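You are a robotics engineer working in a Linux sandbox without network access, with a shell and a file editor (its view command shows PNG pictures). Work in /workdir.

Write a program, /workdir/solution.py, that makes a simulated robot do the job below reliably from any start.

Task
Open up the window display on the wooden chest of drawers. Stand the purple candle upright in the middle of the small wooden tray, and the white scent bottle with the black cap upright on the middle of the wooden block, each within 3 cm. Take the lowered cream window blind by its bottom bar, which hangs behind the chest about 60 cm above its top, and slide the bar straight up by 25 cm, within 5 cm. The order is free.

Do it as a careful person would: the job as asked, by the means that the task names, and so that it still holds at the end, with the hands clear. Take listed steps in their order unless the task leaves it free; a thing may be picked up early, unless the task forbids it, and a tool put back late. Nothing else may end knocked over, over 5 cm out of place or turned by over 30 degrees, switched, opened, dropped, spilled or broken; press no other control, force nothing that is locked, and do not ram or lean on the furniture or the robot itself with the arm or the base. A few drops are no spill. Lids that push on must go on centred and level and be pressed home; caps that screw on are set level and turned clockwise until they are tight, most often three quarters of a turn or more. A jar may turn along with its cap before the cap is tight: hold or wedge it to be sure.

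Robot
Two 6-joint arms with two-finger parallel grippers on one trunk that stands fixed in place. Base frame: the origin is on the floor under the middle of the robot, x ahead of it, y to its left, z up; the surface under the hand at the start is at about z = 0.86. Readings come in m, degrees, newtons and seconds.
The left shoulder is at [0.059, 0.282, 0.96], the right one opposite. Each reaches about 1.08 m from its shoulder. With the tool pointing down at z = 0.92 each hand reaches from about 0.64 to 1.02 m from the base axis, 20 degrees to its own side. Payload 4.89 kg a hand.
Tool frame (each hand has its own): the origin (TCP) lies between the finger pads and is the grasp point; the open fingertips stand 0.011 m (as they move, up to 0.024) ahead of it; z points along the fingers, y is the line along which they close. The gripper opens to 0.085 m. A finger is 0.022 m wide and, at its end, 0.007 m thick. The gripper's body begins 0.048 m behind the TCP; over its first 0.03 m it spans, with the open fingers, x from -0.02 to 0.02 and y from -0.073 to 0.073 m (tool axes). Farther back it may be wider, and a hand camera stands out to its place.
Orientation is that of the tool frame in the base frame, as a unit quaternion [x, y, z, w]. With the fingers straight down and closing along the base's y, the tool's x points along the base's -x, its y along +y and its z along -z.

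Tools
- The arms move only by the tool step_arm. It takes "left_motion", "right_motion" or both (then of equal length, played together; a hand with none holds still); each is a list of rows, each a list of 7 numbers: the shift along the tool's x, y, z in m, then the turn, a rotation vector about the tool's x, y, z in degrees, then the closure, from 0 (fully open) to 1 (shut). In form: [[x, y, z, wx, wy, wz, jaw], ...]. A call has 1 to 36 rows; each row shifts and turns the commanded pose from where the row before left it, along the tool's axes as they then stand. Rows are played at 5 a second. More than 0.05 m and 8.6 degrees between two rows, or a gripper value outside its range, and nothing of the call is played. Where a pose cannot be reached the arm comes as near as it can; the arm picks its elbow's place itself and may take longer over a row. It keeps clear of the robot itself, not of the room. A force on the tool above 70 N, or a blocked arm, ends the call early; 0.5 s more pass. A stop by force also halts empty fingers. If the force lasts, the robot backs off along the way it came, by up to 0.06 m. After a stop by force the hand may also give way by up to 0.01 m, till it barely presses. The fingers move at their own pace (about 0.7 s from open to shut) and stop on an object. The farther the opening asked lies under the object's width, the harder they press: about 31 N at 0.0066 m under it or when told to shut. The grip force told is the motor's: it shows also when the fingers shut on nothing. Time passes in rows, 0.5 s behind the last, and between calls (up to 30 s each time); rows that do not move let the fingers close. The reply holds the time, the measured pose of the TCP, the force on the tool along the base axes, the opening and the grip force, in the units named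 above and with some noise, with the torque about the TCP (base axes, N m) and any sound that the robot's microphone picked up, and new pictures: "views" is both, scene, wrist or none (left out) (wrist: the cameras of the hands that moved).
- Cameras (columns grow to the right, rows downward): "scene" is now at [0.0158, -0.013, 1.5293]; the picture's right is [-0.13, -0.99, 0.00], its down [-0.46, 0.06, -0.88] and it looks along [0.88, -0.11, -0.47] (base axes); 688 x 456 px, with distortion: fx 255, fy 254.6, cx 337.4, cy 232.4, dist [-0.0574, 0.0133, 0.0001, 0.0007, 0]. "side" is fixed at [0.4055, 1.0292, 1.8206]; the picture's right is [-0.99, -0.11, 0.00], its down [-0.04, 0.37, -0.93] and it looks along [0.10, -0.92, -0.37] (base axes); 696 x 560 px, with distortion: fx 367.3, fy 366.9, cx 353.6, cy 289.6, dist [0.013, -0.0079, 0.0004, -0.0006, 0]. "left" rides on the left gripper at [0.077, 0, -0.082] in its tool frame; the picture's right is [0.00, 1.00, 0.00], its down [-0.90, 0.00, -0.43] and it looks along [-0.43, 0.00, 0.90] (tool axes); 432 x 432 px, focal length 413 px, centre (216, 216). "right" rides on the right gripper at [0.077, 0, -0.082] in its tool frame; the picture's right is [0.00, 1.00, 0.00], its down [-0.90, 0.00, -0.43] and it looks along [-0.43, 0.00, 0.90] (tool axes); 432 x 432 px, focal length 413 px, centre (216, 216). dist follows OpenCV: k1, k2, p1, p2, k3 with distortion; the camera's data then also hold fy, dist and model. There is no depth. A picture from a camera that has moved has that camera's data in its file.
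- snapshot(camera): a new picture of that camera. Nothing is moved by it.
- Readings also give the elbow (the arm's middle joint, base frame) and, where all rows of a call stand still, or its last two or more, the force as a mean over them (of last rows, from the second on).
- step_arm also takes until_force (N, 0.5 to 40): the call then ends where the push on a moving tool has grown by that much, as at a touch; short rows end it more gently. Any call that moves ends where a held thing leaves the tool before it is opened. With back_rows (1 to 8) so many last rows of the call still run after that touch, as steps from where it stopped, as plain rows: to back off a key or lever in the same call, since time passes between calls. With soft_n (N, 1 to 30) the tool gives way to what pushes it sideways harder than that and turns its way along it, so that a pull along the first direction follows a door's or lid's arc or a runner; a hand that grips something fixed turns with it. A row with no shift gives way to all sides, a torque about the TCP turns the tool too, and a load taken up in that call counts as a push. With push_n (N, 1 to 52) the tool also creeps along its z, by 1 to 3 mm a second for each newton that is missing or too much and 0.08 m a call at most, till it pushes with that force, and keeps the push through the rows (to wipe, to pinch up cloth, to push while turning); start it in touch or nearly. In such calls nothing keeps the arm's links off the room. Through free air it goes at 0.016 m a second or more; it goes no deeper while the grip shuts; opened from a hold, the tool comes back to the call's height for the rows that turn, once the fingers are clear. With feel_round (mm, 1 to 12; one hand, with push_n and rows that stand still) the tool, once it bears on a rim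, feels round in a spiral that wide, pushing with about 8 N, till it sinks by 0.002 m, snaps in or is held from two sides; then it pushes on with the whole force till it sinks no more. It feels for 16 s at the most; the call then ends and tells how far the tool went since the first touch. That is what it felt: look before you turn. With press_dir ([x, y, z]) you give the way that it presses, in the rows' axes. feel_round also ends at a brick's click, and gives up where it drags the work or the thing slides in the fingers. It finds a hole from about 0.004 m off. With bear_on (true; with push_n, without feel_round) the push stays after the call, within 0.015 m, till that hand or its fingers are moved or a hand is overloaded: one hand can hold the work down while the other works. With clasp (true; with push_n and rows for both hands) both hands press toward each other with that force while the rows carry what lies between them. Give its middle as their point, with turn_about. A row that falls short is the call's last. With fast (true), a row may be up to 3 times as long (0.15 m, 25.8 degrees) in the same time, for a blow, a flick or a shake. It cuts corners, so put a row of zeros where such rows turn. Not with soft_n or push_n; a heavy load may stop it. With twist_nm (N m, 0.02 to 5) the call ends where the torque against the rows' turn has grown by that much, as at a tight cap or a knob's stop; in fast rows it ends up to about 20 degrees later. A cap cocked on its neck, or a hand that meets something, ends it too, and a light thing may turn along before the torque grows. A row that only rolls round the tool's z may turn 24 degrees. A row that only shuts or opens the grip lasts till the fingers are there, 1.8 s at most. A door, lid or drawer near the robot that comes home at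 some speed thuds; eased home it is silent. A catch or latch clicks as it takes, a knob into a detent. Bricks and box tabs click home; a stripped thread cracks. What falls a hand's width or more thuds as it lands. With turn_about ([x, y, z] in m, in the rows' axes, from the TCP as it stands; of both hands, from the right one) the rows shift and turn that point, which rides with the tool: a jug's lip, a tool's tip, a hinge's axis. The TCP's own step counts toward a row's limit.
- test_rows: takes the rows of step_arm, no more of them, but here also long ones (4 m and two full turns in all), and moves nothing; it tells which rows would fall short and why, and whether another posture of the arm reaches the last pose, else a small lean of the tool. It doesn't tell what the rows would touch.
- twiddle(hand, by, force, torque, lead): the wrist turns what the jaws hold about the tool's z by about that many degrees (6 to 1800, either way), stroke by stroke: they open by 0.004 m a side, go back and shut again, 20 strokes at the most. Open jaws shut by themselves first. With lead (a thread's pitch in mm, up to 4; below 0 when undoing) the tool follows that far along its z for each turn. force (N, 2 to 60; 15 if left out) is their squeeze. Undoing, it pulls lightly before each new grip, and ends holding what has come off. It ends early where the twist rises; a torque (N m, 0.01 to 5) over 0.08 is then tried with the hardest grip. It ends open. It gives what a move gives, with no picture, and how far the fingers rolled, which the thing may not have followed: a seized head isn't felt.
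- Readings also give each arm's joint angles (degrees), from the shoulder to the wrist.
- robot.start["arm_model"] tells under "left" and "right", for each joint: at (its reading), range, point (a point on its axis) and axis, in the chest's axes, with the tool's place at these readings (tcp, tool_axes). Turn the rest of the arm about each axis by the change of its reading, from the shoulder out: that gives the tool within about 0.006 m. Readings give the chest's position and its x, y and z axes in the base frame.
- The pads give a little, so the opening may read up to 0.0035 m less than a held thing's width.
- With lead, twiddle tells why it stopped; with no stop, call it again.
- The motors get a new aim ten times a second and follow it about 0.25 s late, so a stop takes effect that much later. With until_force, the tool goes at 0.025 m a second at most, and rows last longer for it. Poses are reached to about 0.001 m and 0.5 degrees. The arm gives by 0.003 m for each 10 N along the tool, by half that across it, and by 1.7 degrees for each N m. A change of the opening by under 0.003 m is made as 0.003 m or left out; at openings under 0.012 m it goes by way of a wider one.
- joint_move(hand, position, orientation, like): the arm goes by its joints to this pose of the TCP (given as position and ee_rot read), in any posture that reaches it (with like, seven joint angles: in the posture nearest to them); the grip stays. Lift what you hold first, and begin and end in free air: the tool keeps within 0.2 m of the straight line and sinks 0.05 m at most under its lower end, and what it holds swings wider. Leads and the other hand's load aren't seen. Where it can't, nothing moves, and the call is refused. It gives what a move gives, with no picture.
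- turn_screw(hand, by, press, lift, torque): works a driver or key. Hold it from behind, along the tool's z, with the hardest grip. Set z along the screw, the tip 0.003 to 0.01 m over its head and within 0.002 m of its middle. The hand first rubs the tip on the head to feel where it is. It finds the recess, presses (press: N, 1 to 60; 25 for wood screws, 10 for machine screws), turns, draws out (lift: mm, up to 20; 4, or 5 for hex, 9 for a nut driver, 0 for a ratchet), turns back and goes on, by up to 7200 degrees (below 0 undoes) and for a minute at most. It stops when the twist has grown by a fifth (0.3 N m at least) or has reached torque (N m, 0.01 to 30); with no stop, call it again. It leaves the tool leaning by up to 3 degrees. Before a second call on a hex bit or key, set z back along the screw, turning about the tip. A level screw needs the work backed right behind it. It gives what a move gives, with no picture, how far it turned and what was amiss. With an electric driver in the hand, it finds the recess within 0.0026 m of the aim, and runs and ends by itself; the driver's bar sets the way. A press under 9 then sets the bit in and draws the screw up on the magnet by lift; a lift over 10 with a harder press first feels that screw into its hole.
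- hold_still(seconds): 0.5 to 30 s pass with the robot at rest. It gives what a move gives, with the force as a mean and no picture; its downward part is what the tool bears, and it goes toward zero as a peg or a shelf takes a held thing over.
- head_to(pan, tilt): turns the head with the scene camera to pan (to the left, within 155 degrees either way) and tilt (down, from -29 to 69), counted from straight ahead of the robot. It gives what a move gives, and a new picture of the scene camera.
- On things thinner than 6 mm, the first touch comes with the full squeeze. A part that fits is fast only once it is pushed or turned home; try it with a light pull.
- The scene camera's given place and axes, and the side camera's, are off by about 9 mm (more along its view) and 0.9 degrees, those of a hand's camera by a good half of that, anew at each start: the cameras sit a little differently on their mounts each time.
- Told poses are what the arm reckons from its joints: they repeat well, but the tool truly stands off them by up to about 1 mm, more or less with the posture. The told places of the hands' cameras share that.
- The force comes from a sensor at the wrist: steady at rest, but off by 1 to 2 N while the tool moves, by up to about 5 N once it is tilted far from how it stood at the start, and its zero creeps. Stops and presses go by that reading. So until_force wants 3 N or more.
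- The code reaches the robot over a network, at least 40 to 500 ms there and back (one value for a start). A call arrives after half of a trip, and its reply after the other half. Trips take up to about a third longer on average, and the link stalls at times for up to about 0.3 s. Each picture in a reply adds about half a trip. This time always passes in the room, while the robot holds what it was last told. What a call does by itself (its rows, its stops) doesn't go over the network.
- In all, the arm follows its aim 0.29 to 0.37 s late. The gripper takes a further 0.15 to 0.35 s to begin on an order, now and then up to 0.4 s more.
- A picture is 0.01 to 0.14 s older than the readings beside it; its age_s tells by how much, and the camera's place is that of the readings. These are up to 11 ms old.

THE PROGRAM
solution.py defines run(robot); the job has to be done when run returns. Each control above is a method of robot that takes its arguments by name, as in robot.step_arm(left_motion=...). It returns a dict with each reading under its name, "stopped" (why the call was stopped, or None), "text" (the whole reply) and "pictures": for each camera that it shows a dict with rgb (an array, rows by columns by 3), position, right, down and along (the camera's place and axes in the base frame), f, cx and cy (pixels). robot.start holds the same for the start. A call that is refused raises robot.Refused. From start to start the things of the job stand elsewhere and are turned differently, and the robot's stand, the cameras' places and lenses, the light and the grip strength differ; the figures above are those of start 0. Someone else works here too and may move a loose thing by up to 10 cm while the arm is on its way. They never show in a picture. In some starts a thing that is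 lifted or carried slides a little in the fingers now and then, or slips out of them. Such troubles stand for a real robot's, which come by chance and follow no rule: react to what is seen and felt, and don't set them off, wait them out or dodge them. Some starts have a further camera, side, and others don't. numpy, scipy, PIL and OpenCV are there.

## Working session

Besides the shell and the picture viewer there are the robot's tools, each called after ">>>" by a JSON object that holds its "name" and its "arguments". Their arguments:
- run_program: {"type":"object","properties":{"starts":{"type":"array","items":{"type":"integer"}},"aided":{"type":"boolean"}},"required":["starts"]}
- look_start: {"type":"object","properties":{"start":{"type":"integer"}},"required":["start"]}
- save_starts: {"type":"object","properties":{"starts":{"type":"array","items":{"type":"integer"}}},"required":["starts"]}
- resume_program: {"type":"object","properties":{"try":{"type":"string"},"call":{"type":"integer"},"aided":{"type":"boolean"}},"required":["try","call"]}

Start 0 reads:
clock: 0.0
left_position: [0.5126, 0.2816, 1.23]
left_ee_rot: [0.001, 1.0, 0.0, 0.0]
left_ft_force: [0.0, 0.0, 0.0]
left_moment: [0.0, 0.0, 0.0]
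left_width: 0.0852
left_finger_force: 0.2
left_joint angles: [0.5, -3.8, 0.0, 80.9, 77.1, 90.0, 0.5]
left_elbow: [0.0319, 0.413, 1.384]
right_position: [0.5123, -0.2828, 1.2292]
right_ee_rot: [0.0, 1.0, 0.0, 0.0]
right_ft_force: [0.0, 0.0, 0.0]
right_moment: [0.0, 0.0, 0.0]
right_width: 0.0852
right_finger_force: 0.0
right_joint angles: [0.4, -3.9, 0.0, 81.0, 77.2, 90.0, 0.4]
right_elbow: [0.0309, -0.4131, 1.384]
chest position: [0.0001, -0.0001, 0.9598]
chest axes: [[1.0, 0.0, 0.0], [0.0, 1.0, 0.0], [0.0, 0.0, 1.0]]
head pan, tilt: [-7.3, 27.8]
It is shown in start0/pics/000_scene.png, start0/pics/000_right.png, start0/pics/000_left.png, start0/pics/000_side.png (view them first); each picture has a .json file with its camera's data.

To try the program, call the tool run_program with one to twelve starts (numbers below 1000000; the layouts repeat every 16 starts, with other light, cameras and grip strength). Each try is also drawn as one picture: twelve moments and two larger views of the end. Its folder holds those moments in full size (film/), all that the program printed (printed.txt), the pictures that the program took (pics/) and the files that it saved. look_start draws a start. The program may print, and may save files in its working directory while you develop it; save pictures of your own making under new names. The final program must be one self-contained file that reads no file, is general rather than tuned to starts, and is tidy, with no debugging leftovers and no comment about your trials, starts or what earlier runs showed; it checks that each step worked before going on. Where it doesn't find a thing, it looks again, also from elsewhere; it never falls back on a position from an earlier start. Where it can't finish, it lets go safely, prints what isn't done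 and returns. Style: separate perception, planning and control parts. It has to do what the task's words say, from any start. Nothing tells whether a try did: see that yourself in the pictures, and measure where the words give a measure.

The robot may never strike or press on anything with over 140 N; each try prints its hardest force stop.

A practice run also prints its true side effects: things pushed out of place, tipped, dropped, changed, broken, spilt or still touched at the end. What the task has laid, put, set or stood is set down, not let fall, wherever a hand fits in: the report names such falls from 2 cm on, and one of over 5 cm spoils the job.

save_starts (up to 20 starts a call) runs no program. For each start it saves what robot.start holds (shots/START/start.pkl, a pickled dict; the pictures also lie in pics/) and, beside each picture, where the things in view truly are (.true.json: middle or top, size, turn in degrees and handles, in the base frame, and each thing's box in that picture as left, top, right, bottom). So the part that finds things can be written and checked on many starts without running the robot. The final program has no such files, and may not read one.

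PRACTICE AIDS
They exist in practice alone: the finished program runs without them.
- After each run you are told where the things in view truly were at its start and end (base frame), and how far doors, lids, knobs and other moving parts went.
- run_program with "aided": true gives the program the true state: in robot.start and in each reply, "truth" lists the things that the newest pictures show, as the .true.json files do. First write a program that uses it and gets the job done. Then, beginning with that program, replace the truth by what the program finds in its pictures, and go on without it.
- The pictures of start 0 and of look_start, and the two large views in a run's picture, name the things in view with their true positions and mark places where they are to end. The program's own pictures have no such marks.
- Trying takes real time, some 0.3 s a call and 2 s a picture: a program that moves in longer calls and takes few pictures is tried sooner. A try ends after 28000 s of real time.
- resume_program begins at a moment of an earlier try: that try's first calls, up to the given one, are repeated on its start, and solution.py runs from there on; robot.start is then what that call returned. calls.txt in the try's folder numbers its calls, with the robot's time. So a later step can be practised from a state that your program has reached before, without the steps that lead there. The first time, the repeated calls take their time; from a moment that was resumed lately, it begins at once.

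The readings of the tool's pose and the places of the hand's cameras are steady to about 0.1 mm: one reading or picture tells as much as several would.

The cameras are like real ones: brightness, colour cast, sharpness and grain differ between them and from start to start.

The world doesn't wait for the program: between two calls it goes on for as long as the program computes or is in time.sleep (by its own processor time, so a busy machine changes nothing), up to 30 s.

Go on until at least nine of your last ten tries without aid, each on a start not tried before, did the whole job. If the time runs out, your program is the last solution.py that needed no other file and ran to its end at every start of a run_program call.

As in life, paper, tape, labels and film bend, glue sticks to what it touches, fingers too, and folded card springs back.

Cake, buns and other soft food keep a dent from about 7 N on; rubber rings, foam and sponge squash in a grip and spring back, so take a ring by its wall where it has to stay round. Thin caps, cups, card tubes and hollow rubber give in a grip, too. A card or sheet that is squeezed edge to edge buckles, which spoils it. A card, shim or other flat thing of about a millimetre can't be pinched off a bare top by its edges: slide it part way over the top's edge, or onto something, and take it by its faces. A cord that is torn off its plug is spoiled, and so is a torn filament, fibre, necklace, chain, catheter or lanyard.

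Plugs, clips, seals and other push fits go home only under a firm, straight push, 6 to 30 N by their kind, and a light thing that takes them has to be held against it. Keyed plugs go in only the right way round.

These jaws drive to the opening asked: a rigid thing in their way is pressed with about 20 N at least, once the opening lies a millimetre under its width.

```bash
cd /workdir; ls -laR . | head -50; cat start0/pics/*.json; nproc; python3 -V; pip list 2>/dev/null
```

```text
.:
total 16
drwxr-xr-x  4 agent agent 4096 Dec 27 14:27 .
drwxr-xr-x 22 root  root  4096 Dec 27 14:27 ..
drwxr-xr-x  2 agent agent 4096 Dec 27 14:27 pics
drwxr-xr-x  3 agent agent 4096 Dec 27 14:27 start0

./pics:
total 8
drwxr-xr-x 2 agent agent 4096 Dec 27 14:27 .
drwxr-xr-x 4 agent agent 4096 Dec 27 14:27 ..

./start0:
total 12
drwxr-xr-x 3 agent agent 4096 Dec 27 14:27 .
drwxr-xr-x 4 agent agent 4096 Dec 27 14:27 ..
drwxr-xr-x 2 agent agent 4096 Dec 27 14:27 pics

./start0/pics:
total 1440
drwxr-xr-x 2 agent agent   4096 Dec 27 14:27 .
drwxr-xr-x 3 agent agent   4096 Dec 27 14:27 ..
-rw-r--r-- 1 agent agent    193 Jan  1  1970 000_left.json
-rw-r--r-- 1 agent agent 266497 Jan  1  1970 000_left.png
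-rw-r--r-- 1 agent agent    190 Jan  1  1970 000_right.json
-rw-r--r-- 1 agent agent 189317 Jan  1  1970 000_right.png
-rw-r--r-- 1 agent agent    276 Jan  1  1970 000_scene.json
-rw-r--r-- 1 agent agent 495882 Jan  1  1970 000_scene.png
-rw-r--r-- 1 agent agent    277 Jan  1  1970 000_side.json
-rw-r--r-- 1 agent agent 485112 Jan  1  1970 000_side.png
{"position": [0.4367, 0.2815, 1.3105], "right": [0.0014, 1.0, 0.0001], "down": [0.902, -0.0013, 0.4318], "along": [0.4318, -0.0005, -0.902], "f": 413.0, "cx": 216.0, "cy": 216.0, "age_s": 0.03}{"position": [0.4357, -0.2827, 1.311], "right": [-0.0007, 1.0, 0.0], "down": [0.902, 0.0006, 0.4319], "along": [0.4319, 0.0004, -0.902], "f": 413.0, "cx": 216.0, "cy": 216.0, "age_s": 0.036}{"position": [0.0158, -0.013, 1.5293], "right": [-0.1264, -0.992, 0.0], "down": [-0.4622, 0.0589, -0.8848], "along": [0.8777, -0.1119, -0.4659], "f": 255.0, "cx": 337.4, "cy": 232.4, "fy": 254.6, "dist": [-0.0574, 0.0133, 0.0001, 0.0007, 0], "model": "radial", "age_s": 0.026}{"position": [0.4055, 1.0292, 1.8206], "right": [-0.9941, -0.1087, 0.0], "down": [-0.0407, 0.3719, -0.9274], "along": [0.1008, -0.9219, -0.3741], "f": 367.3, "cx": 353.6, "cy": 289.6, "fy": 366.9, "dist": [0.013, -0.0079, 0.0004, -0.0006, 0], "model": "radial", "age_s": 0.027}2
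Python 3.13.15
```

View /workdir/start0/pics/000_scene.png

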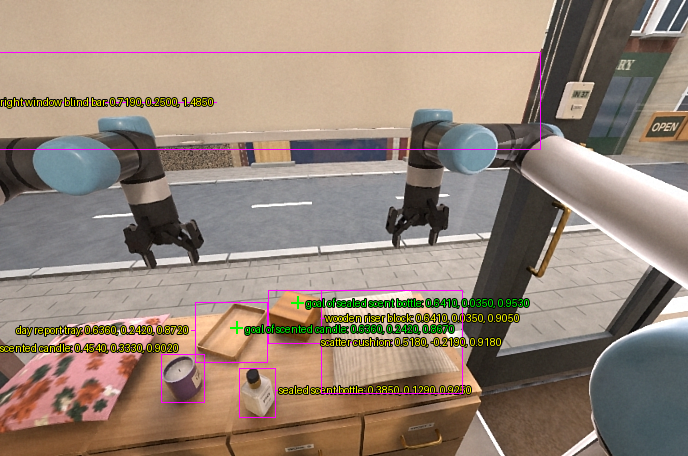

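View /workdir/start0/pics/000_side.png

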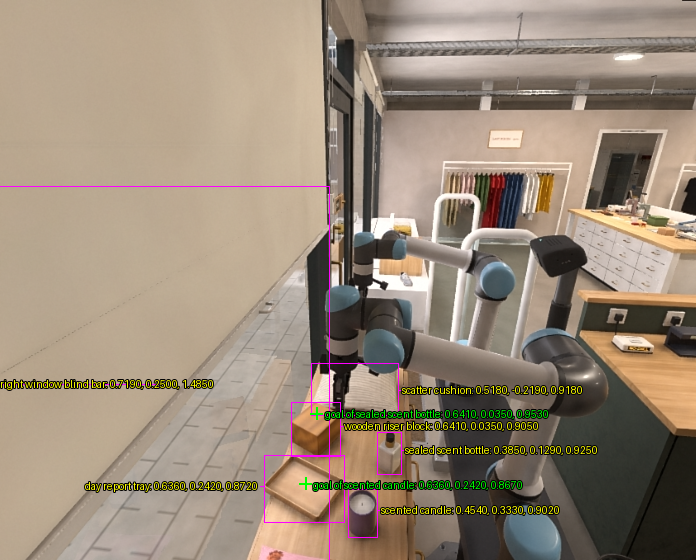

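View /workdir/start0/pics/000_left.png

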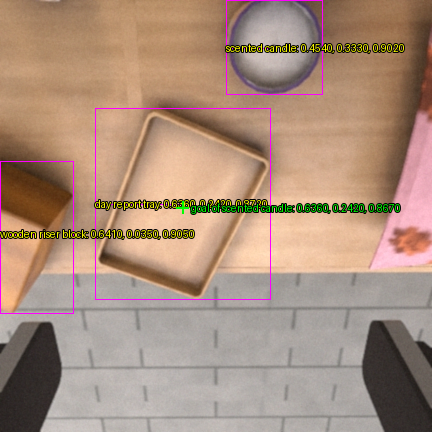

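View /workdir/start0/pics/000_right.png

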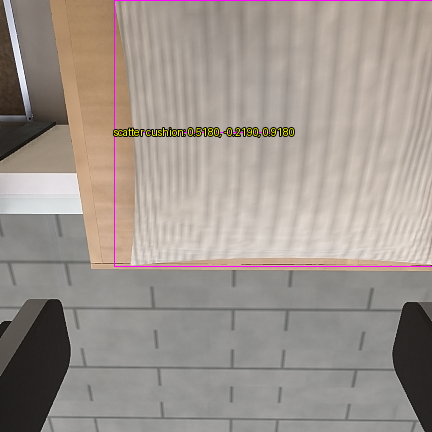

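>>> {"name": "save_starts", "arguments": {"starts": [0,1,2,3,4,5,6,7,8,9,10,11,12,13,14,15]}}

```text
shots/0: start.pkl, pics/000_scene.true.json, pics/000_right.true.json, pics/000_left.true.json, pics/000_side.true.json
shots/1: start.pkl, pics/000_scene.true.json, pics/000_right.true.json, pics/000_left.true.json, pics/000_side.true.json
shots/2: start.pkl, pics/000_scene.true.json, pics/000_right.true.json, pics/000_left.true.json, pics/000_side.true.json
shots/3: start.pkl, pics/000_scene.true.json, pics/000_right.true.json, pics/000_left.true.json, pics/000_side.true.json
shots/4: start.pkl, pics/000_scene.true.json, pics/000_right.true.json, pics/000_left.true.json, pics/000_side.true.json
shots/5: start.pkl, pics/000_scene.true.json, pics/000_right.true.json, pics/000_left.true.json, pics/000_side.true.json
shots/6: start.pkl, pics/000_scene.true.json, pics/000_right.true.json, pics/000_left.true.json, pics/000_side.true.json
shots/7: start.pkl, pics/000_scene.true.json, pics/000_right.true.json, pics/000_left.true.json, pics/000_side.true.json
shots/8: start.pkl, pics/000_scene.true.json, pics/000_right.true.json, pics/000_left.true.json, pics/000_side.true.json
shots/9: start.pkl, pics/000_scene.true.json, pics/000_right.true.json, pics/000_left.true.json, pics/000_side.true.json
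shots/10: start.pkl, pics/000_scene.true.json, pics/000_right.true.json, pics/000_left.true.json, pics/000_side.true.json
shots/11: start.pkl, pics/000_scene.true.json, pics/000_right.true.json, pics/000_left.true.json, pics/000_side.true.json
shots/12: start.pkl, pics/000_scene.true.json, pics/000_right.true.json, pics/000_left.true.json, pics/000_side.true.json
shots/13: start.pkl, pics/000_scene.true.json, pics/000_right.true.json, pics/000_left.true.json, pics/000_side.true.json
shots/14: start.pkl, pics/000_scene.true.json, pics/000_right.true.json, pics/000_left.true.json, pics/000_side.true.json
shots/15: start.pkl, pics/000_scene.true.json, pics/000_right.true.json, pics/000_left.true.json, pics/000_side.true.json
```

```bash
cd /workdir; ls -R shots/0; cat shots/0/pics/000_scene.true.json; echo; python3 -c "
import pickle, pprint
s=pickle.load(open('shots/0/start.pkl','rb'))
for k,v in s.items():
    if k=='pictures':
        for c,p in v.items(): print(c,{a:(b if a!='rgb' else b.shape) for a,b in p.items()})
    else: print(k, v)
"; python3 -c "
import cv2, scipy, numpy, PIL; print(cv2.__version__, scipy.__version__, numpy.__version__)"; python3 -c "import matplotlib"; python3 -c "import sklearn"; free -g
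```

```text
shots/0:
pics
start.pkl

shots/0/pics:
000_left.json
000_left.png
000_left.true.json
000_right.json
000_right.png
000_right.true.json
000_scene.json
000_scene.png
000_scene.true.json
000_side.json
000_side.png
000_side.true.json
{"time_s": 0.0, "things": [{"name": "scented candle", "centre": [0.454, 0.333, 0.902], "size": [0.076, 0.074, 0.085], "yaw": 16.0, "tilt": 0, "foot_top_z": [0.86, 0.945], "box": [161, 354, 204, 402]}, {"name": "day report tray", "centre": [0.636, 0.242, 0.872], "size": [0.2, 0.14, 0.025], "yaw": 156.0, "tilt": 0, "foot_top_z": [0.86, 0.885], "box": [195, 302, 267, 362]}, {"name": "sealed scent bottle", "centre": [0.385, 0.129, 0.925], "size": [0.055, 0.055, 0.13], "yaw": -32.0, "tilt": 0, "foot_top_z": [0.86, 0.99], "box": [239, 368, 275, 417]}, {"name": "wooden riser block", "centre": [0.641, 0.035, 0.905], "size": [0.13, 0.12, 0.09], "yaw": -118.0, "tilt": 0, "foot_top_z": [0.86, 0.95], "box": [268, 290, 321, 343]}, {"name": "right window blind bar", "centre": [0.719, 0.25, 1.485], "handles": [[0.688, 0.25, 1.458]], "moves": "slides", "axis": [0.0, 0.0, 1.0], "now": 0.0, "shut_open": [0.0, 0.875], "box": [-20, 52, 540, 149]}, {"name": "scatter cushion", "centre": [0.518, -0.219, 0.918], "corners": [[0.37, -0.062, 0.918], [0.362, -0.368, 0.923], [0.672, -0.376, 0.918], [0.68, -0.07, 0.913]], "top_z": 0.979, "box": [321, 290, 462, 393]}]}
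stopped None
text clock: 0.0
left_position: [0.5126, 0.2816, 1.23]
left_ee_rot: [0.001, 1.0, 0.0, 0.0]
left_ft_force: [0.0, 0.0, 0.0]
left_moment: [0.0, 0.0, 0.0]
left_width: 0.0852
left_finger_force: 0.2
left_joint angles: [0.5, -3.8, 0.0, 80.9, 77.1, 90.0, 0.5]
left_elbow: [0.0319, 0.413, 1.384]
right_position: [0.5123, -0.2828, 1.2292]
right_ee_rot: [0.0, 1.0, 0.0, 0.0]
right_ft_force: [0.0, 0.0, 0.0]
right_moment: [0.0, 0.0, 0.0]
right_width: 0.0852
right_finger_force: 0.0
right_joint angles: [0.4, -3.9, 0.0, 81.0, 77.2, 90.0, 0.4]
right_elbow: [0.0309, -0.4131, 1.384]
chest position: [0.0001, -0.0001, 0.9598]
chest axes: [[1.0, 0.0, 0.0], [0.0, 1.0, 0.0], [0.0, 0.0, 1.0]]
head pan, tilt: [-7.3, 27.8]
clock 0.0
left_position [0.5126, 0.2816, 1.23]
left_ee_rot [0.001, 1.0, 0.0, 0.0]
left_ft_force [0.0, 0.0, 0.0]
left_moment [0.0, 0.0, 0.0]
left_width 0.0852
left_finger_force 0.2
left_joint angles [0.5, -3.8, 0.0, 80.9, 77.1, 90.0, 0.5]
left_elbow [0.0319, 0.413, 1.384]
right_position [0.5123, -0.2828, 1.2292]
right_ee_rot [0.0, 1.0, 0.0, 0.0]
right_ft_force [0.0, 0.0, 0.0]
right_moment [0.0, 0.0, 0.0]
right_width 0.0852
right_finger_force 0.0
right_joint angles [0.4, -3.9, 0.0, 81.0, 77.2, 90.0, 0.4]
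right_elbow [0.0309, -0.4131, 1.384]
chest position [0.0001, -0.0001, 0.9598]
chest axes [[1.0, 0.0, 0.0], [0.0, 1.0, 0.0], [0.0, 0.0, 1.0]]
head pan, tilt [-7.3, 27.8]
scene {'position': array([ 0.0158, -0.013 ,  1.5293]), 'right': array([-0.1264, -0.992 ,  0.    ]), 'down': array([-0.4622,  0.0589, -0.8848]), 'along': array([ 0.8777, -0.1119, -0.4659]), 'f': 255.0, 'cx': 337.4, 'cy': 232.4, 'fy': 254.6, 'dist': array([-0.0574,  0.0133,  0.0001,  0.0007,  0.    ]), 'model': 'radial', 'age_s': 0.026, 'rgb': (456, 688, 3)}
right {'position': array([ 0.4357, -0.2827,  1.311 ]), 'right': array([-7.e-04,  1.e+00,  0.e+00]), 'down': array([9.020e-01, 6.000e-04, 4.319e-01]), 'along': array([ 4.319e-01,  4.000e-04, -9.020e-01]), 'f': 413.0, 'cx': 216.0, 'cy': 216.0, 'age_s': 0.036, 'rgb': (432, 432, 3)}
left {'position': array([0.4367, 0.2815, 1.3105]), 'right': array([1.4e-03, 1.0e+00, 1.0e-04]), 'down': array([ 0.902 , -0.0013,  0.4318]), 'along': array([ 4.318e-01, -5.000e-04, -9.020e-01]), 'f': 413.0, 'cx': 216.0, 'cy': 216.0, 'age_s': 0.03, 'rgb': (432, 432, 3)}
side {'position': array([0.4055, 1.0292, 1.8206]), 'right': array([-0.9941, -0.1087,  0.    ]), 'down': array([-0.0407,  0.3719, -0.9274]), 'along': array([ 0.1008, -0.9219, -0.3741]), 'f': 367.3, 'cx': 353.6, 'cy': 289.6, 'fy': 366.9, 'dist': array([ 0.013 , -0.0079,  0.0004, -0.0006,  0.    ]), 'model': 'radial', 'age_s': 0.027, 'rgb': (560, 696, 3)}
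arm_model {'left': {'at': [0.55, -3.82, 0.0, 80.88, 77.1, 89.96, 0.48], 'range': [[-170.0, 170.0], [-95.0, 112.0], [0.0, 0.0], [2.0, 164.0], [-66.0, 273.0], [-170.0, 170.0], [-175.0, 175.0]], 'point': [[0.06, 0.42, 0.0], [0.0587, 0.282, 0.0], [0.0587, 0.282, 0.0], [0.0316, 0.4133, 0.4241], [0.4137, 0.4096, 0.5118], [0.4125, 0.2826, 0.5118], [0.5125, 0.2816, 0.4119]], 'axis': [[0.0, 0.0, -1.0], [0.0096, 1.0, 0.0], [0.0, 0.0, 0.0], [0.0096, 1.0, 0.0], [-0.0096, -1.0, 0.0], [1.0, -0.0096, 0.0005], [-0.0005, 0.0007, 1.0]], 'slides': [False, False, False, False, False, False, False], 'tcp': [0.5126, 0.2815, 0.2698], 'tool_axes': [[-1.0, 0.0013, -0.0005], [0.0013, 1.0, -0.0007], [0.0005, -0.0007, -1.0]]}, 'right': {'at': [0.44, -3.88, 0.0, 81.03, 77.18, 90.04, 0.43], 'range': [[-170.0, 170.0], [-95.0, 112.0], [0.0, 0.0], [2.0, 164.0], [-66.0, 273.0], [-170.0, 170.0], [-175.0, 175.0]], 'point': [[0.06, -0.42, 0.0], [0.0589, -0.282, 0.0], [0.0589, -0.282, 0.0], [0.0312, -0.4132, 0.424], [0.4134, -0.4103, 0.5112], [0.4124, -0.2833, 0.5112], [0.5124, -0.2826, 0.4112]], 'axis': [[0.0, 0.0, 1.0], [-0.0077, 1.0, 0.0], [0.0, 0.0, 0.0], [-0.0077, 1.0, 0.0], [0.0077, -1.0, 0.0], [-1.0, -0.0077, -0.0005], [0.0005, -0.0007, -1.0]], 'slides': [False, False, False, False, False, False, False], 'tcp': [0.5125, -0.2827, 0.2692], 'tool_axes': [[-1.0, -0.0001, -0.0005], [-0.0001, 1.0, -0.0007], [0.0005, -0.0007, -1.0]]}}
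4.12.0 1.16.1 2.3.5
               total        used        free      shared  buff/cache   available
Mem:               3           0           3           0           0           3
Swap:              0           0           0Traceback (most recent call last):
  File "<string>", line 1, in <module>
    import matplotlib
ModuleNotFoundError: No module named 'matplotlib'
Traceback (most recent call last):
  File "<string>", line 1, in <module>
    import sklearn
ModuleNotFoundError: No module named 'sklearn'
```

```bash
cd /workdir; cat > tools_m.py <<'E'
import pickle, json, numpy as np, cv2
for s in range(16):
    st=pickle.load(open(f'shots/{s}/start.pkl','rb'))
    th={}
    for c in st['pictures']:
        for t in json.load(open(f'shots/{s}/pics/000_{c}.true.json'))['things']: th[t['name']]=t
    print(s, list(st['pictures']), st['left_position'], st['right_position'], st['head pan, tilt'], st['pictures']['scene']['position'], st['pictures']['scene']['f'], st['chest position'])
    for n,t in th.items(): print('    ',n,{k:v for k,v in t.items() if k not in('name','box','moves','axis','tilt')})
ims=[pickle.load(open(f'shots/{s}/start.pkl','rb'))['pictures']['scene']['rgb'] for s in range(16)]
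print([i.shape for i in ims])
for k in range(4):
    a=[cv2.resize(i,(688,456)) for i in ims[k*4:k*4+4]]
    cv2.imwrite(f'/tmp/m{k}.png',np.vstack([np.hstack(a[:2]),np.hstack(a[2:])])[...,::-1])
E
python3 tools_m.py
```

```text
0 ['scene', 'right', 'left', 'side'] [0.5126, 0.2816, 1.23] [0.5123, -0.2828, 1.2292] [-7.3, 27.8] [ 0.0158 -0.013   1.5293] 255.0 [0.0001, -0.0001, 0.9598]
     scented candle {'centre': [0.454, 0.333, 0.902], 'size': [0.076, 0.074, 0.085], 'yaw': 16.0, 'foot_top_z': [0.86, 0.945]}
     day report tray {'centre': [0.636, 0.242, 0.872], 'size': [0.2, 0.14, 0.025], 'yaw': 156.0, 'foot_top_z': [0.86, 0.885]}
     sealed scent bottle {'centre': [0.385, 0.129, 0.925], 'size': [0.055, 0.055, 0.13], 'yaw': -32.0, 'foot_top_z': [0.86, 0.99]}
     wooden riser block {'centre': [0.641, 0.035, 0.905], 'size': [0.13, 0.12, 0.09], 'yaw': -118.0, 'foot_top_z': [0.86, 0.95]}
     right window blind bar {'centre': [0.719, 0.25, 1.485], 'handles': [[0.688, 0.25, 1.458]], 'now': 0.0, 'shut_open': [0.0, 0.875]}
     scatter cushion {'centre': [0.518, -0.219, 0.918], 'corners': [[0.37, -0.062, 0.918], [0.362, -0.368, 0.923], [0.672, -0.376, 0.918], [0.68, -0.07, 0.913]], 'top_z': 0.979}
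1 ['scene', 'right', 'left', 'side'] [0.513, 0.282, 1.2296] [0.5129, -0.2823, 1.2295] [-5.5, 26.3] [ 0.0168 -0.0099  1.5319] 258.3 [-0.0002, -0.0001, 0.9599]
     scented candle {'centre': [0.424, 0.391, 0.902], 'size': [0.076, 0.074, 0.085], 'yaw': 81.0, 'foot_top_z': [0.86, 0.945]}
     day report tray {'centre': [0.638, 0.382, 0.872], 'size': [0.2, 0.14, 0.025], 'yaw': 174.0, 'foot_top_z': [0.86, 0.885]}
     sealed scent bottle {'centre': [0.386, 0.27, 0.925], 'size': [0.055, 0.055, 0.13], 'yaw': -8.0, 'foot_top_z': [0.86, 0.99]}
     wooden riser block {'centre': [0.436, 0.084, 0.905], 'size': [0.13, 0.12, 0.09], 'yaw': 101.0, 'foot_top_z': [0.86, 0.95]}
     right window blind bar {'centre': [0.719, 0.3, 1.485], 'handles': [[0.688, 0.3, 1.458]], 'now': 0.0, 'shut_open': [0.0, 0.875]}
     scatter cushion {'centre': [0.518, -0.169, 0.918], 'corners': [[0.37, -0.012, 0.918], [0.362, -0.318, 0.923], [0.672, -0.326, 0.918], [0.681, -0.02, 0.913]], 'top_z': 0.979}
2 ['scene', 'right', 'left', 'side'] [0.5128, 0.2822, 1.2295] [0.5128, -0.2822, 1.2294] [-4.8, 25.6] [ 0.0171 -0.0087  1.5332] 276.4 [0.0, -0.0001, 0.9601]
     scented candle {'centre': [0.515, 0.324, 0.902], 'size': [0.076, 0.074, 0.085], 'yaw': 9.0, 'foot_top_z': [0.86, 0.945]}
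     day report tray {'centre': [0.69, 0.327, 0.872], 'size': [0.2, 0.14, 0.025], 'yaw': 97.0, 'foot_top_z': [0.86, 0.885]}
     sealed scent bottle {'centre': [0.474, 0.132, 0.925], 'size': [0.055, 0.055, 0.13], 'yaw': 56.0, 'foot_top_z': [0.86, 0.99]}
     wooden riser block {'centre': [0.674, 0.136, 0.905], 'size': [0.13, 0.12, 0.09], 'yaw': 92.0, 'foot_top_z': [0.86, 0.95]}
     right window blind bar {'centre': [0.769, 0.3, 1.485], 'handles': [[0.738, 0.3, 1.458]], 'now': 0.0, 'shut_open': [0.0, 0.875]}
     scatter cushion {'centre': [0.568, -0.169, 0.918], 'corners': [[0.42, -0.012, 0.918], [0.412, -0.318, 0.923], [0.722, -0.326, 0.918], [0.731, -0.02, 0.913]], 'top_z': 0.979}
3 ['scene', 'right', 'left', 'side'] [0.5123, 0.282, 1.2291] [0.5132, -0.2822, 1.2287] [-7.9, 27.8] [ 0.0156 -0.014   1.5292] 255.0 [-0.0002, -0.0001, 0.96]
     scented candle {'centre': [0.37, 0.284, 0.902], 'size': [0.076, 0.074, 0.085], 'yaw': -78.0, 'foot_top_z': [0.86, 0.945]}
     day report tray {'centre': [0.64, 0.324, 0.872], 'size': [0.2, 0.14, 0.025], 'yaw': 11.0, 'foot_top_z': [0.86, 0.885]}
     sealed scent bottle {'centre': [0.484, 0.283, 0.925], 'size': [0.055, 0.055, 0.13], 'yaw': -11.0, 'foot_top_z': [0.86, 0.99]}
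     wooden riser block {'centre': [0.533, 0.123, 0.905], 'size': [0.13, 0.12, 0.09], 'yaw': 20.0, 'foot_top_z': [0.86, 0.95]}
     right window blind bar {'centre': [0.719, 0.25, 1.485], 'handles': [[0.688, 0.25, 1.458]], 'now': 0.0, 'shut_open': [0.0, 0.875]}
     scatter cushion {'centre': [0.518, -0.219, 0.918], 'corners': [[0.37, -0.062, 0.918], [0.362, -0.368, 0.923], [0.672, -0.376, 0.918], [0.681, -0.07, 0.913]], 'top_z': 0.979}
4 ['scene', 'right', 'left', 'side'] [0.5131, 0.2821, 1.2298] [0.5127, -0.2824, 1.2301] [-11.0, 24.5] [ 0.0159 -0.0198  1.5351] 268.3 [-0.0, 0.0001, 0.96]
     scented candle {'centre': [0.455, 0.297, 0.902], 'size': [0.076, 0.074, 0.085], 'yaw': -160.0, 'foot_top_z': [0.86, 0.945]}
     day report tray {'centre': [0.624, 0.307, 0.872], 'size': [0.2, 0.14, 0.025], 'yaw': -3.0, 'foot_top_z': [0.86, 0.885]}
     sealed scent bottle {'centre': [0.461, 0.158, 0.925], 'size': [0.055, 0.055, 0.13], 'yaw': -152.0, 'foot_top_z': [0.86, 0.99]}
     wooden riser block {'centre': [0.649, 0.108, 0.905], 'size': [0.13, 0.12, 0.09], 'yaw': 16.0, 'foot_top_z': [0.86, 0.95]}
     right window blind bar {'centre': [0.719, 0.25, 1.485], 'handles': [[0.688, 0.25, 1.458]], 'now': 0.0, 'shut_open': [0.0, 0.875]}
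     scatter cushion {'centre': [0.518, -0.219, 0.918], 'corners': [[0.37, -0.062, 0.918], [0.362, -0.368, 0.923], [0.672, -0.376, 0.918], [0.681, -0.07, 0.913]], 'top_z': 0.979}
5 ['scene', 'right', 'left', 'side'] [0.5131, 0.2822, 1.2296] [0.5121, -0.282, 1.2296] [-5.5, 23.9] [ 0.0176 -0.01    1.5361] 279.7 [-0.0001, -0.0, 0.96]
     scented candle {'centre': [0.448, 0.339, 0.902], 'size': [0.076, 0.074, 0.085], 'yaw': 115.0, 'foot_top_z': [0.86, 0.945]}
     day report tray {'centre': [0.653, 0.366, 0.872], 'size': [0.2, 0.14, 0.025], 'yaw': -175.0, 'foot_top_z': [0.86, 0.885]}
     sealed scent bottle {'centre': [0.464, 0.065, 0.925], 'size': [0.055, 0.055, 0.13], 'yaw': 47.0, 'foot_top_z': [0.86, 0.99]}
     wooden riser block {'centre': [0.645, 0.075, 0.905], 'size': [0.13, 0.12, 0.09], 'yaw': -96.0, 'foot_top_z': [0.86, 0.95]}
     right window blind bar {'centre': [0.719, 0.3, 1.485], 'handles': [[0.688, 0.3, 1.458]], 'now': 0.0, 'shut_open': [0.0, 0.875]}
     scatter cushion {'centre': [0.518, -0.169, 0.918], 'corners': [[0.37, -0.012, 0.918], [0.362, -0.318, 0.923], [0.672, -0.326, 0.918], [0.681, -0.02, 0.913]], 'top_z': 0.979}
6 ['scene', 'right', 'left', 'side'] [0.5129, 0.2821, 1.2297] [0.5127, -0.2819, 1.2296] [-8.6, 25.7] [ 0.0163 -0.0155  1.533 ] 261.6 [-0.0001, -0.0001, 0.96]
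     scented candle {'centre': [0.44, 0.245, 0.902], 'size': [0.076, 0.074, 0.085], 'yaw': -124.0, 'foot_top_z': [0.86, 0.945]}
     day report tray {'centre': [0.616, 0.314, 0.872], 'size': [0.2, 0.14, 0.025], 'yaw': -178.0, 'foot_top_z': [0.86, 0.885]}
     sealed scent bottle {'centre': [0.439, 0.059, 0.925], 'size': [0.055, 0.055, 0.13], 'yaw': 5.0, 'foot_top_z': [0.86, 0.99]}
     wooden riser block {'centre': [0.618, 0.083, 0.905], 'size': [0.13, 0.12, 0.09], 'yaw': 48.0, 'foot_top_z': [0.86, 0.95]}
     right window blind bar {'centre': [0.719, 0.25, 1.485], 'handles': [[0.688, 0.25, 1.458]], 'now': 0.0, 'shut_open': [0.0, 0.875]}
     scatter cushion {'centre': [0.518, -0.219, 0.918], 'corners': [[0.37, -0.062, 0.918], [0.362, -0.368, 0.923], [0.672, -0.376, 0.918], [0.681, -0.07, 0.913]], 'top_z': 0.979}
7 ['scene', 'right', 'left', 'side'] [0.5123, 0.2819, 1.2286] [0.5126, -0.2818, 1.2295] [-8.1, 30.1] [ 0.0144 -0.0144  1.525 ] 255.0 [-0.0002, -0.0001, 0.96]
     scented candle {'centre': [0.316, 0.238, 0.902], 'size': [0.076, 0.074, 0.085], 'yaw': -101.0, 'foot_top_z': [0.86, 0.945]}
     day report tray {'centre': [0.505, 0.315, 0.872], 'size': [0.2, 0.14, 0.025], 'yaw': -77.0, 'foot_top_z': [0.86, 0.885]}
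     sealed scent bottle {'centre': [0.438, 0.085, 0.925], 'size': [0.055, 0.055, 0.13], 'yaw': -179.0, 'foot_top_z': [0.86, 0.99]}
     wooden riser block {'centre': [0.604, 0.042, 0.905], 'size': [0.13, 0.12, 0.09], 'yaw': -17.0, 'foot_top_z': [0.86, 0.95]}
     right window blind bar {'centre': [0.669, 0.25, 1.485], 'handles': [[0.638, 0.25, 1.458]], 'now': 0.0, 'shut_open': [0.0, 0.875]}
     scatter cushion {'centre': [0.468, -0.219, 0.918], 'corners': [[0.32, -0.062, 0.918], [0.312, -0.368, 0.923], [0.622, -0.376, 0.918], [0.63, -0.07, 0.913]], 'top_z': 0.979}
8 ['scene', 'right', 'left', 'side'] [0.5131, 0.282, 1.2292] [0.5128, -0.2822, 1.2294] [-5.5, 26.8] [ 0.0165 -0.0098  1.531 ] 255.0 [-0.0002, 0.0, 0.96]
     scented candle {'centre': [0.369, 0.408, 0.902], 'size': [0.076, 0.074, 0.085], 'yaw': 26.0, 'foot_top_z': [0.86, 0.945]}
     day report tray {'centre': [0.588, 0.34, 0.872], 'size': [0.2, 0.14, 0.025], 'yaw': 90.0, 'foot_top_z': [0.86, 0.885]}
     sealed scent bottle {'centre': [0.367, 0.18, 0.925], 'size': [0.055, 0.055, 0.13], 'yaw': 146.0, 'foot_top_z': [0.86, 0.99]}
     wooden riser block {'centre': [0.594, 0.116, 0.905], 'size': [0.13, 0.12, 0.09], 'yaw': 2.0, 'foot_top_z': [0.86, 0.95]}
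     right window blind bar {'centre': [0.669, 0.25, 1.485], 'handles': [[0.638, 0.25, 1.458]], 'now': 0.0, 'shut_open': [0.0, 0.875]}
     scatter cushion {'centre': [0.468, -0.219, 0.918], 'corners': [[0.32, -0.062, 0.918], [0.312, -0.368, 0.923], [0.622, -0.376, 0.918], [0.63, -0.07, 0.913]], 'top_z': 0.979}
9 ['scene', 'right', 'left', 'side'] [0.5123, 0.2815, 1.2295] [0.5127, -0.2821, 1.2296] [-5.5, 28.9] [ 0.0156 -0.0099  1.5272] 255.0 [0.0, -0.0001, 0.9599]
     scented candle {'centre': [0.392, 0.402, 0.902], 'size': [0.076, 0.074, 0.085], 'yaw': 140.0, 'foot_top_z': [0.86, 0.945]}
     day report tray {'centre': [0.57, 0.271, 0.872], 'size': [0.2, 0.14, 0.025], 'yaw': -93.0, 'foot_top_z': [0.86, 0.885]}
     sealed scent bottle {'centre': [0.338, 0.149, 0.925], 'size': [0.055, 0.055, 0.13], 'yaw': 16.0, 'foot_top_z': [0.86, 0.99]}
     wooden riser block {'centre': [0.487, 0.044, 0.905], 'size': [0.13, 0.12, 0.09], 'yaw': 15.0, 'foot_top_z': [0.86, 0.95]}
     right window blind bar {'centre': [0.669, 0.25, 1.485], 'handles': [[0.638, 0.25, 1.458]], 'now': 0.0, 'shut_open': [0.0, 0.875]}
     scatter cushion {'centre': [0.468, -0.219, 0.918], 'corners': [[0.32, -0.062, 0.918], [0.312, -0.368, 0.923], [0.622, -0.376, 0.918], [0.63, -0.07, 0.913]], 'top_z': 0.979}
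10 ['scene', 'right', 'left', 'side'] [0.5129, 0.282, 1.2295] [0.5133, -0.2818, 1.2292] [-5.8, 26.7] [ 0.0165 -0.0105  1.5312] 255.0 [0.0001, 0.0, 0.9601]
     scented candle {'centre': [0.393, 0.345, 0.902], 'size': [0.076, 0.074, 0.085], 'yaw': -115.0, 'foot_top_z': [0.86, 0.945]}
     day report tray {'centre': [0.605, 0.339, 0.872], 'size': [0.2, 0.14, 0.025], 'yaw': 93.0, 'foot_top_z': [0.86, 0.885]}
     sealed scent bottle {'centre': [0.437, -0.001, 0.925], 'size': [0.055, 0.055, 0.13], 'yaw': 41.0, 'foot_top_z': [0.86, 0.99]}
     wooden riser block {'centre': [0.635, 0.124, 0.905], 'size': [0.13, 0.12, 0.09], 'yaw': 26.0, 'foot_top_z': [0.86, 0.95]}
     right window blind bar {'centre': [0.719, 0.25, 1.485], 'handles': [[0.688, 0.25, 1.458]], 'now': 0.0, 'shut_open': [0.0, 0.875]}
     scatter cushion {'centre': [0.518, -0.219, 0.918], 'corners': [[0.37, -0.062, 0.918], [0.362, -0.368, 0.923], [0.672, -0.376, 0.918], [0.681, -0.07, 0.913]], 'top_z': 0.979}
11 ['scene', 'right', 'left', 'side'] [0.5125, 0.2822, 1.2289] [0.5126, -0.2819, 1.2299] [-8.6, 27.4] [ 0.0157 -0.0153  1.5299] 255.0 [-0.0002, 0.0, 0.9601]
     scented candle {'centre': [0.346, 0.248, 0.902], 'size': [0.076, 0.074, 0.085], 'yaw': 93.0, 'foot_top_z': [0.86, 0.945]}
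     day report tray {'centre': [0.537, 0.292, 0.872], 'size': [0.2, 0.14, 0.025], 'yaw': 62.0, 'foot_top_z': [0.86, 0.885]}
     sealed scent bottle {'centre': [0.341, 0.024, 0.925], 'size': [0.055, 0.055, 0.13], 'yaw': -6.0, 'foot_top_z': [0.86, 0.99]}
     wooden riser block {'centre': [0.457, 0.068, 0.905], 'size': [0.13, 0.12, 0.09], 'yaw': 0.0, 'foot_top_z': [0.86, 0.95]}
     right window blind bar {'centre': [0.669, 0.25, 1.485], 'handles': [[0.638, 0.25, 1.458]], 'now': 0.0, 'shut_open': [0.0, 0.875]}
     scatter cushion {'centre': [0.468, -0.219, 0.918], 'corners': [[0.32, -0.062, 0.918], [0.312, -0.368, 0.923], [0.622, -0.376, 0.918], [0.631, -0.07, 0.913]], 'top_z': 0.979}
12 ['scene', 'right', 'left', 'side'] [0.5129, 0.2821, 1.2294] [0.5131, -0.2819, 1.2297] [-11.5, 28.5] [ 0.0142 -0.0203  1.5279] 255.0 [-0.0, 0.0001, 0.9598]
     scented candle {'centre': [0.415, 0.335, 0.902], 'size': [0.076, 0.074, 0.085], 'yaw': -170.0, 'foot_top_z': [0.86, 0.945]}
     day report tray {'centre': [0.596, 0.274, 0.872], 'size': [0.2, 0.14, 0.025], 'yaw': -110.0, 'foot_top_z': [0.86, 0.885]}
     sealed scent bottle {'centre': [0.347, 0.084, 0.925], 'size': [0.055, 0.055, 0.13], 'yaw': 26.0, 'foot_top_z': [0.86, 0.99]}
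     wooden riser block {'centre': [0.616, 0.029, 0.905], 'size': [0.13, 0.12, 0.09], 'yaw': 68.0, 'foot_top_z': [0.86, 0.95]}
     right window blind bar {'centre': [0.669, 0.2, 1.485], 'handles': [[0.638, 0.2, 1.458]], 'now': 0.0, 'shut_open': [0.0, 0.875]}
     scatter cushion {'centre': [0.468, 0.571, 0.918], 'corners': [[0.32, 0.728, 0.918], [0.312, 0.422, 0.923], [0.622, 0.414, 0.918], [0.631, 0.72, 0.913]], 'top_z': 0.979}
13 ['scene', 'right', 'left', 'side'] [0.5131, 0.2823, 1.2295] [0.5129, -0.282, 1.2296] [-11.2, 28.6] [ 0.0142 -0.0199  1.5278] 255.0 [0.0, 0.0001, 0.9601]
     scented candle {'centre': [0.426, 0.108, 0.902], 'size': [0.076, 0.074, 0.085], 'yaw': -10.0, 'foot_top_z': [0.86, 0.945]}
     day report tray {'centre': [0.601, 0.223, 0.872], 'size': [0.2, 0.14, 0.025], 'yaw': 168.0, 'foot_top_z': [0.86, 0.885]}
     sealed scent bottle {'centre': [0.397, 0.001, 0.925], 'size': [0.055, 0.055, 0.13], 'yaw': 141.0, 'foot_top_z': [0.86, 0.99]}
     wooden riser block {'centre': [0.614, 0.035, 0.905], 'size': [0.13, 0.12, 0.09], 'yaw': 2.0, 'foot_top_z': [0.86, 0.95]}
     right window blind bar {'centre': [0.719, 0.25, 1.485], 'handles': [[0.688, 0.25, 1.458]], 'now': 0.0, 'shut_open': [0.0, 0.875]}
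     scatter cushion {'centre': [0.518, -0.219, 0.918], 'corners': [[0.37, -0.062, 0.918], [0.362, -0.368, 0.923], [0.672, -0.376, 0.918], [0.681, -0.07, 0.913]], 'top_z': 0.979}
14 ['scene', 'right', 'left', 'side'] [0.5126, 0.2821, 1.2291] [0.5128, -0.2821, 1.2294] [-6.4, 25.4] [ 0.017  -0.0115  1.5334] 275.7 [-0.0001, 0.0, 0.9601]
     scented candle {'centre': [0.435, 0.371, 0.902], 'size': [0.076, 0.074, 0.085], 'yaw': 62.0, 'foot_top_z': [0.86, 0.945]}
     day report tray {'centre': [0.646, 0.286, 0.872], 'size': [0.2, 0.14, 0.025], 'yaw': 90.0, 'foot_top_z': [0.86, 0.885]}
     sealed scent bottle {'centre': [0.459, 0.203, 0.925], 'size': [0.055, 0.055, 0.13], 'yaw': 40.0, 'foot_top_z': [0.86, 0.99]}
     wooden riser block {'centre': [0.657, 0.081, 0.905], 'size': [0.13, 0.12, 0.09], 'yaw': 10.0, 'foot_top_z': [0.86, 0.95]}
     right window blind bar {'centre': [0.769, 0.3, 1.485], 'handles': [[0.738, 0.3, 1.458]], 'now': 0.0, 'shut_open': [0.0, 0.875]}
     scatter cushion {'centre': [0.568, -0.169, 0.918], 'corners': [[0.42, -0.012, 0.918], [0.412, -0.318, 0.923], [0.722, -0.326, 0.918], [0.731, -0.02, 0.913]], 'top_z': 0.979}
15 ['scene', 'right', 'left', 'side'] [0.5127, 0.282, 1.2298] [0.5135, -0.2817, 1.2299] [-8.8, 27.8] [ 0.0154 -0.0157  1.5293] 255.0 [0.0, -0.0001, 0.9599]
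     scented candle {'centre': [0.541, 0.374, 0.902], 'size': [0.076, 0.074, 0.085], 'yaw': -173.0, 'foot_top_z': [0.86, 0.945]}
     day report tray {'centre': [0.681, 0.34, 0.872], 'size': [0.2, 0.14, 0.025], 'yaw': 90.0, 'foot_top_z': [0.86, 0.885]}
     sealed scent bottle {'centre': [0.377, 0.073, 0.925], 'size': [0.055, 0.055, 0.13], 'yaw': -93.0, 'foot_top_z': [0.86, 0.99]}
     wooden riser block {'centre': [0.606, 0.062, 0.905], 'size': [0.13, 0.12, 0.09], 'yaw': 85.0, 'foot_top_z': [0.86, 0.95]}
     right window blind bar {'centre': [0.719, 0.25, 1.485], 'handles': [[0.688, 0.25, 1.458]], 'now': 0.0, 'shut_open': [0.0, 0.875]}
     scatter cushion {'centre': [0.518, -0.219, 0.918], 'corners': [[0.37, -0.062, 0.918], [0.362, -0.368, 0.923], [0.672, -0.376, 0.918], [0.681, -0.07, 0.913]], 'top_z': 0.979}
[(456, 688, 3), (456, 688, 3), (456, 688, 3), (456, 688, 3), (456, 688, 3), (456, 688, 3), (456, 688, 3), (456, 688, 3), (456, 688, 3), (456, 688, 3), (456, 688, 3), (456, 688, 3), (456, 688, 3), (456, 688, 3), (456, 688, 3), (456, 688, 3)]
```

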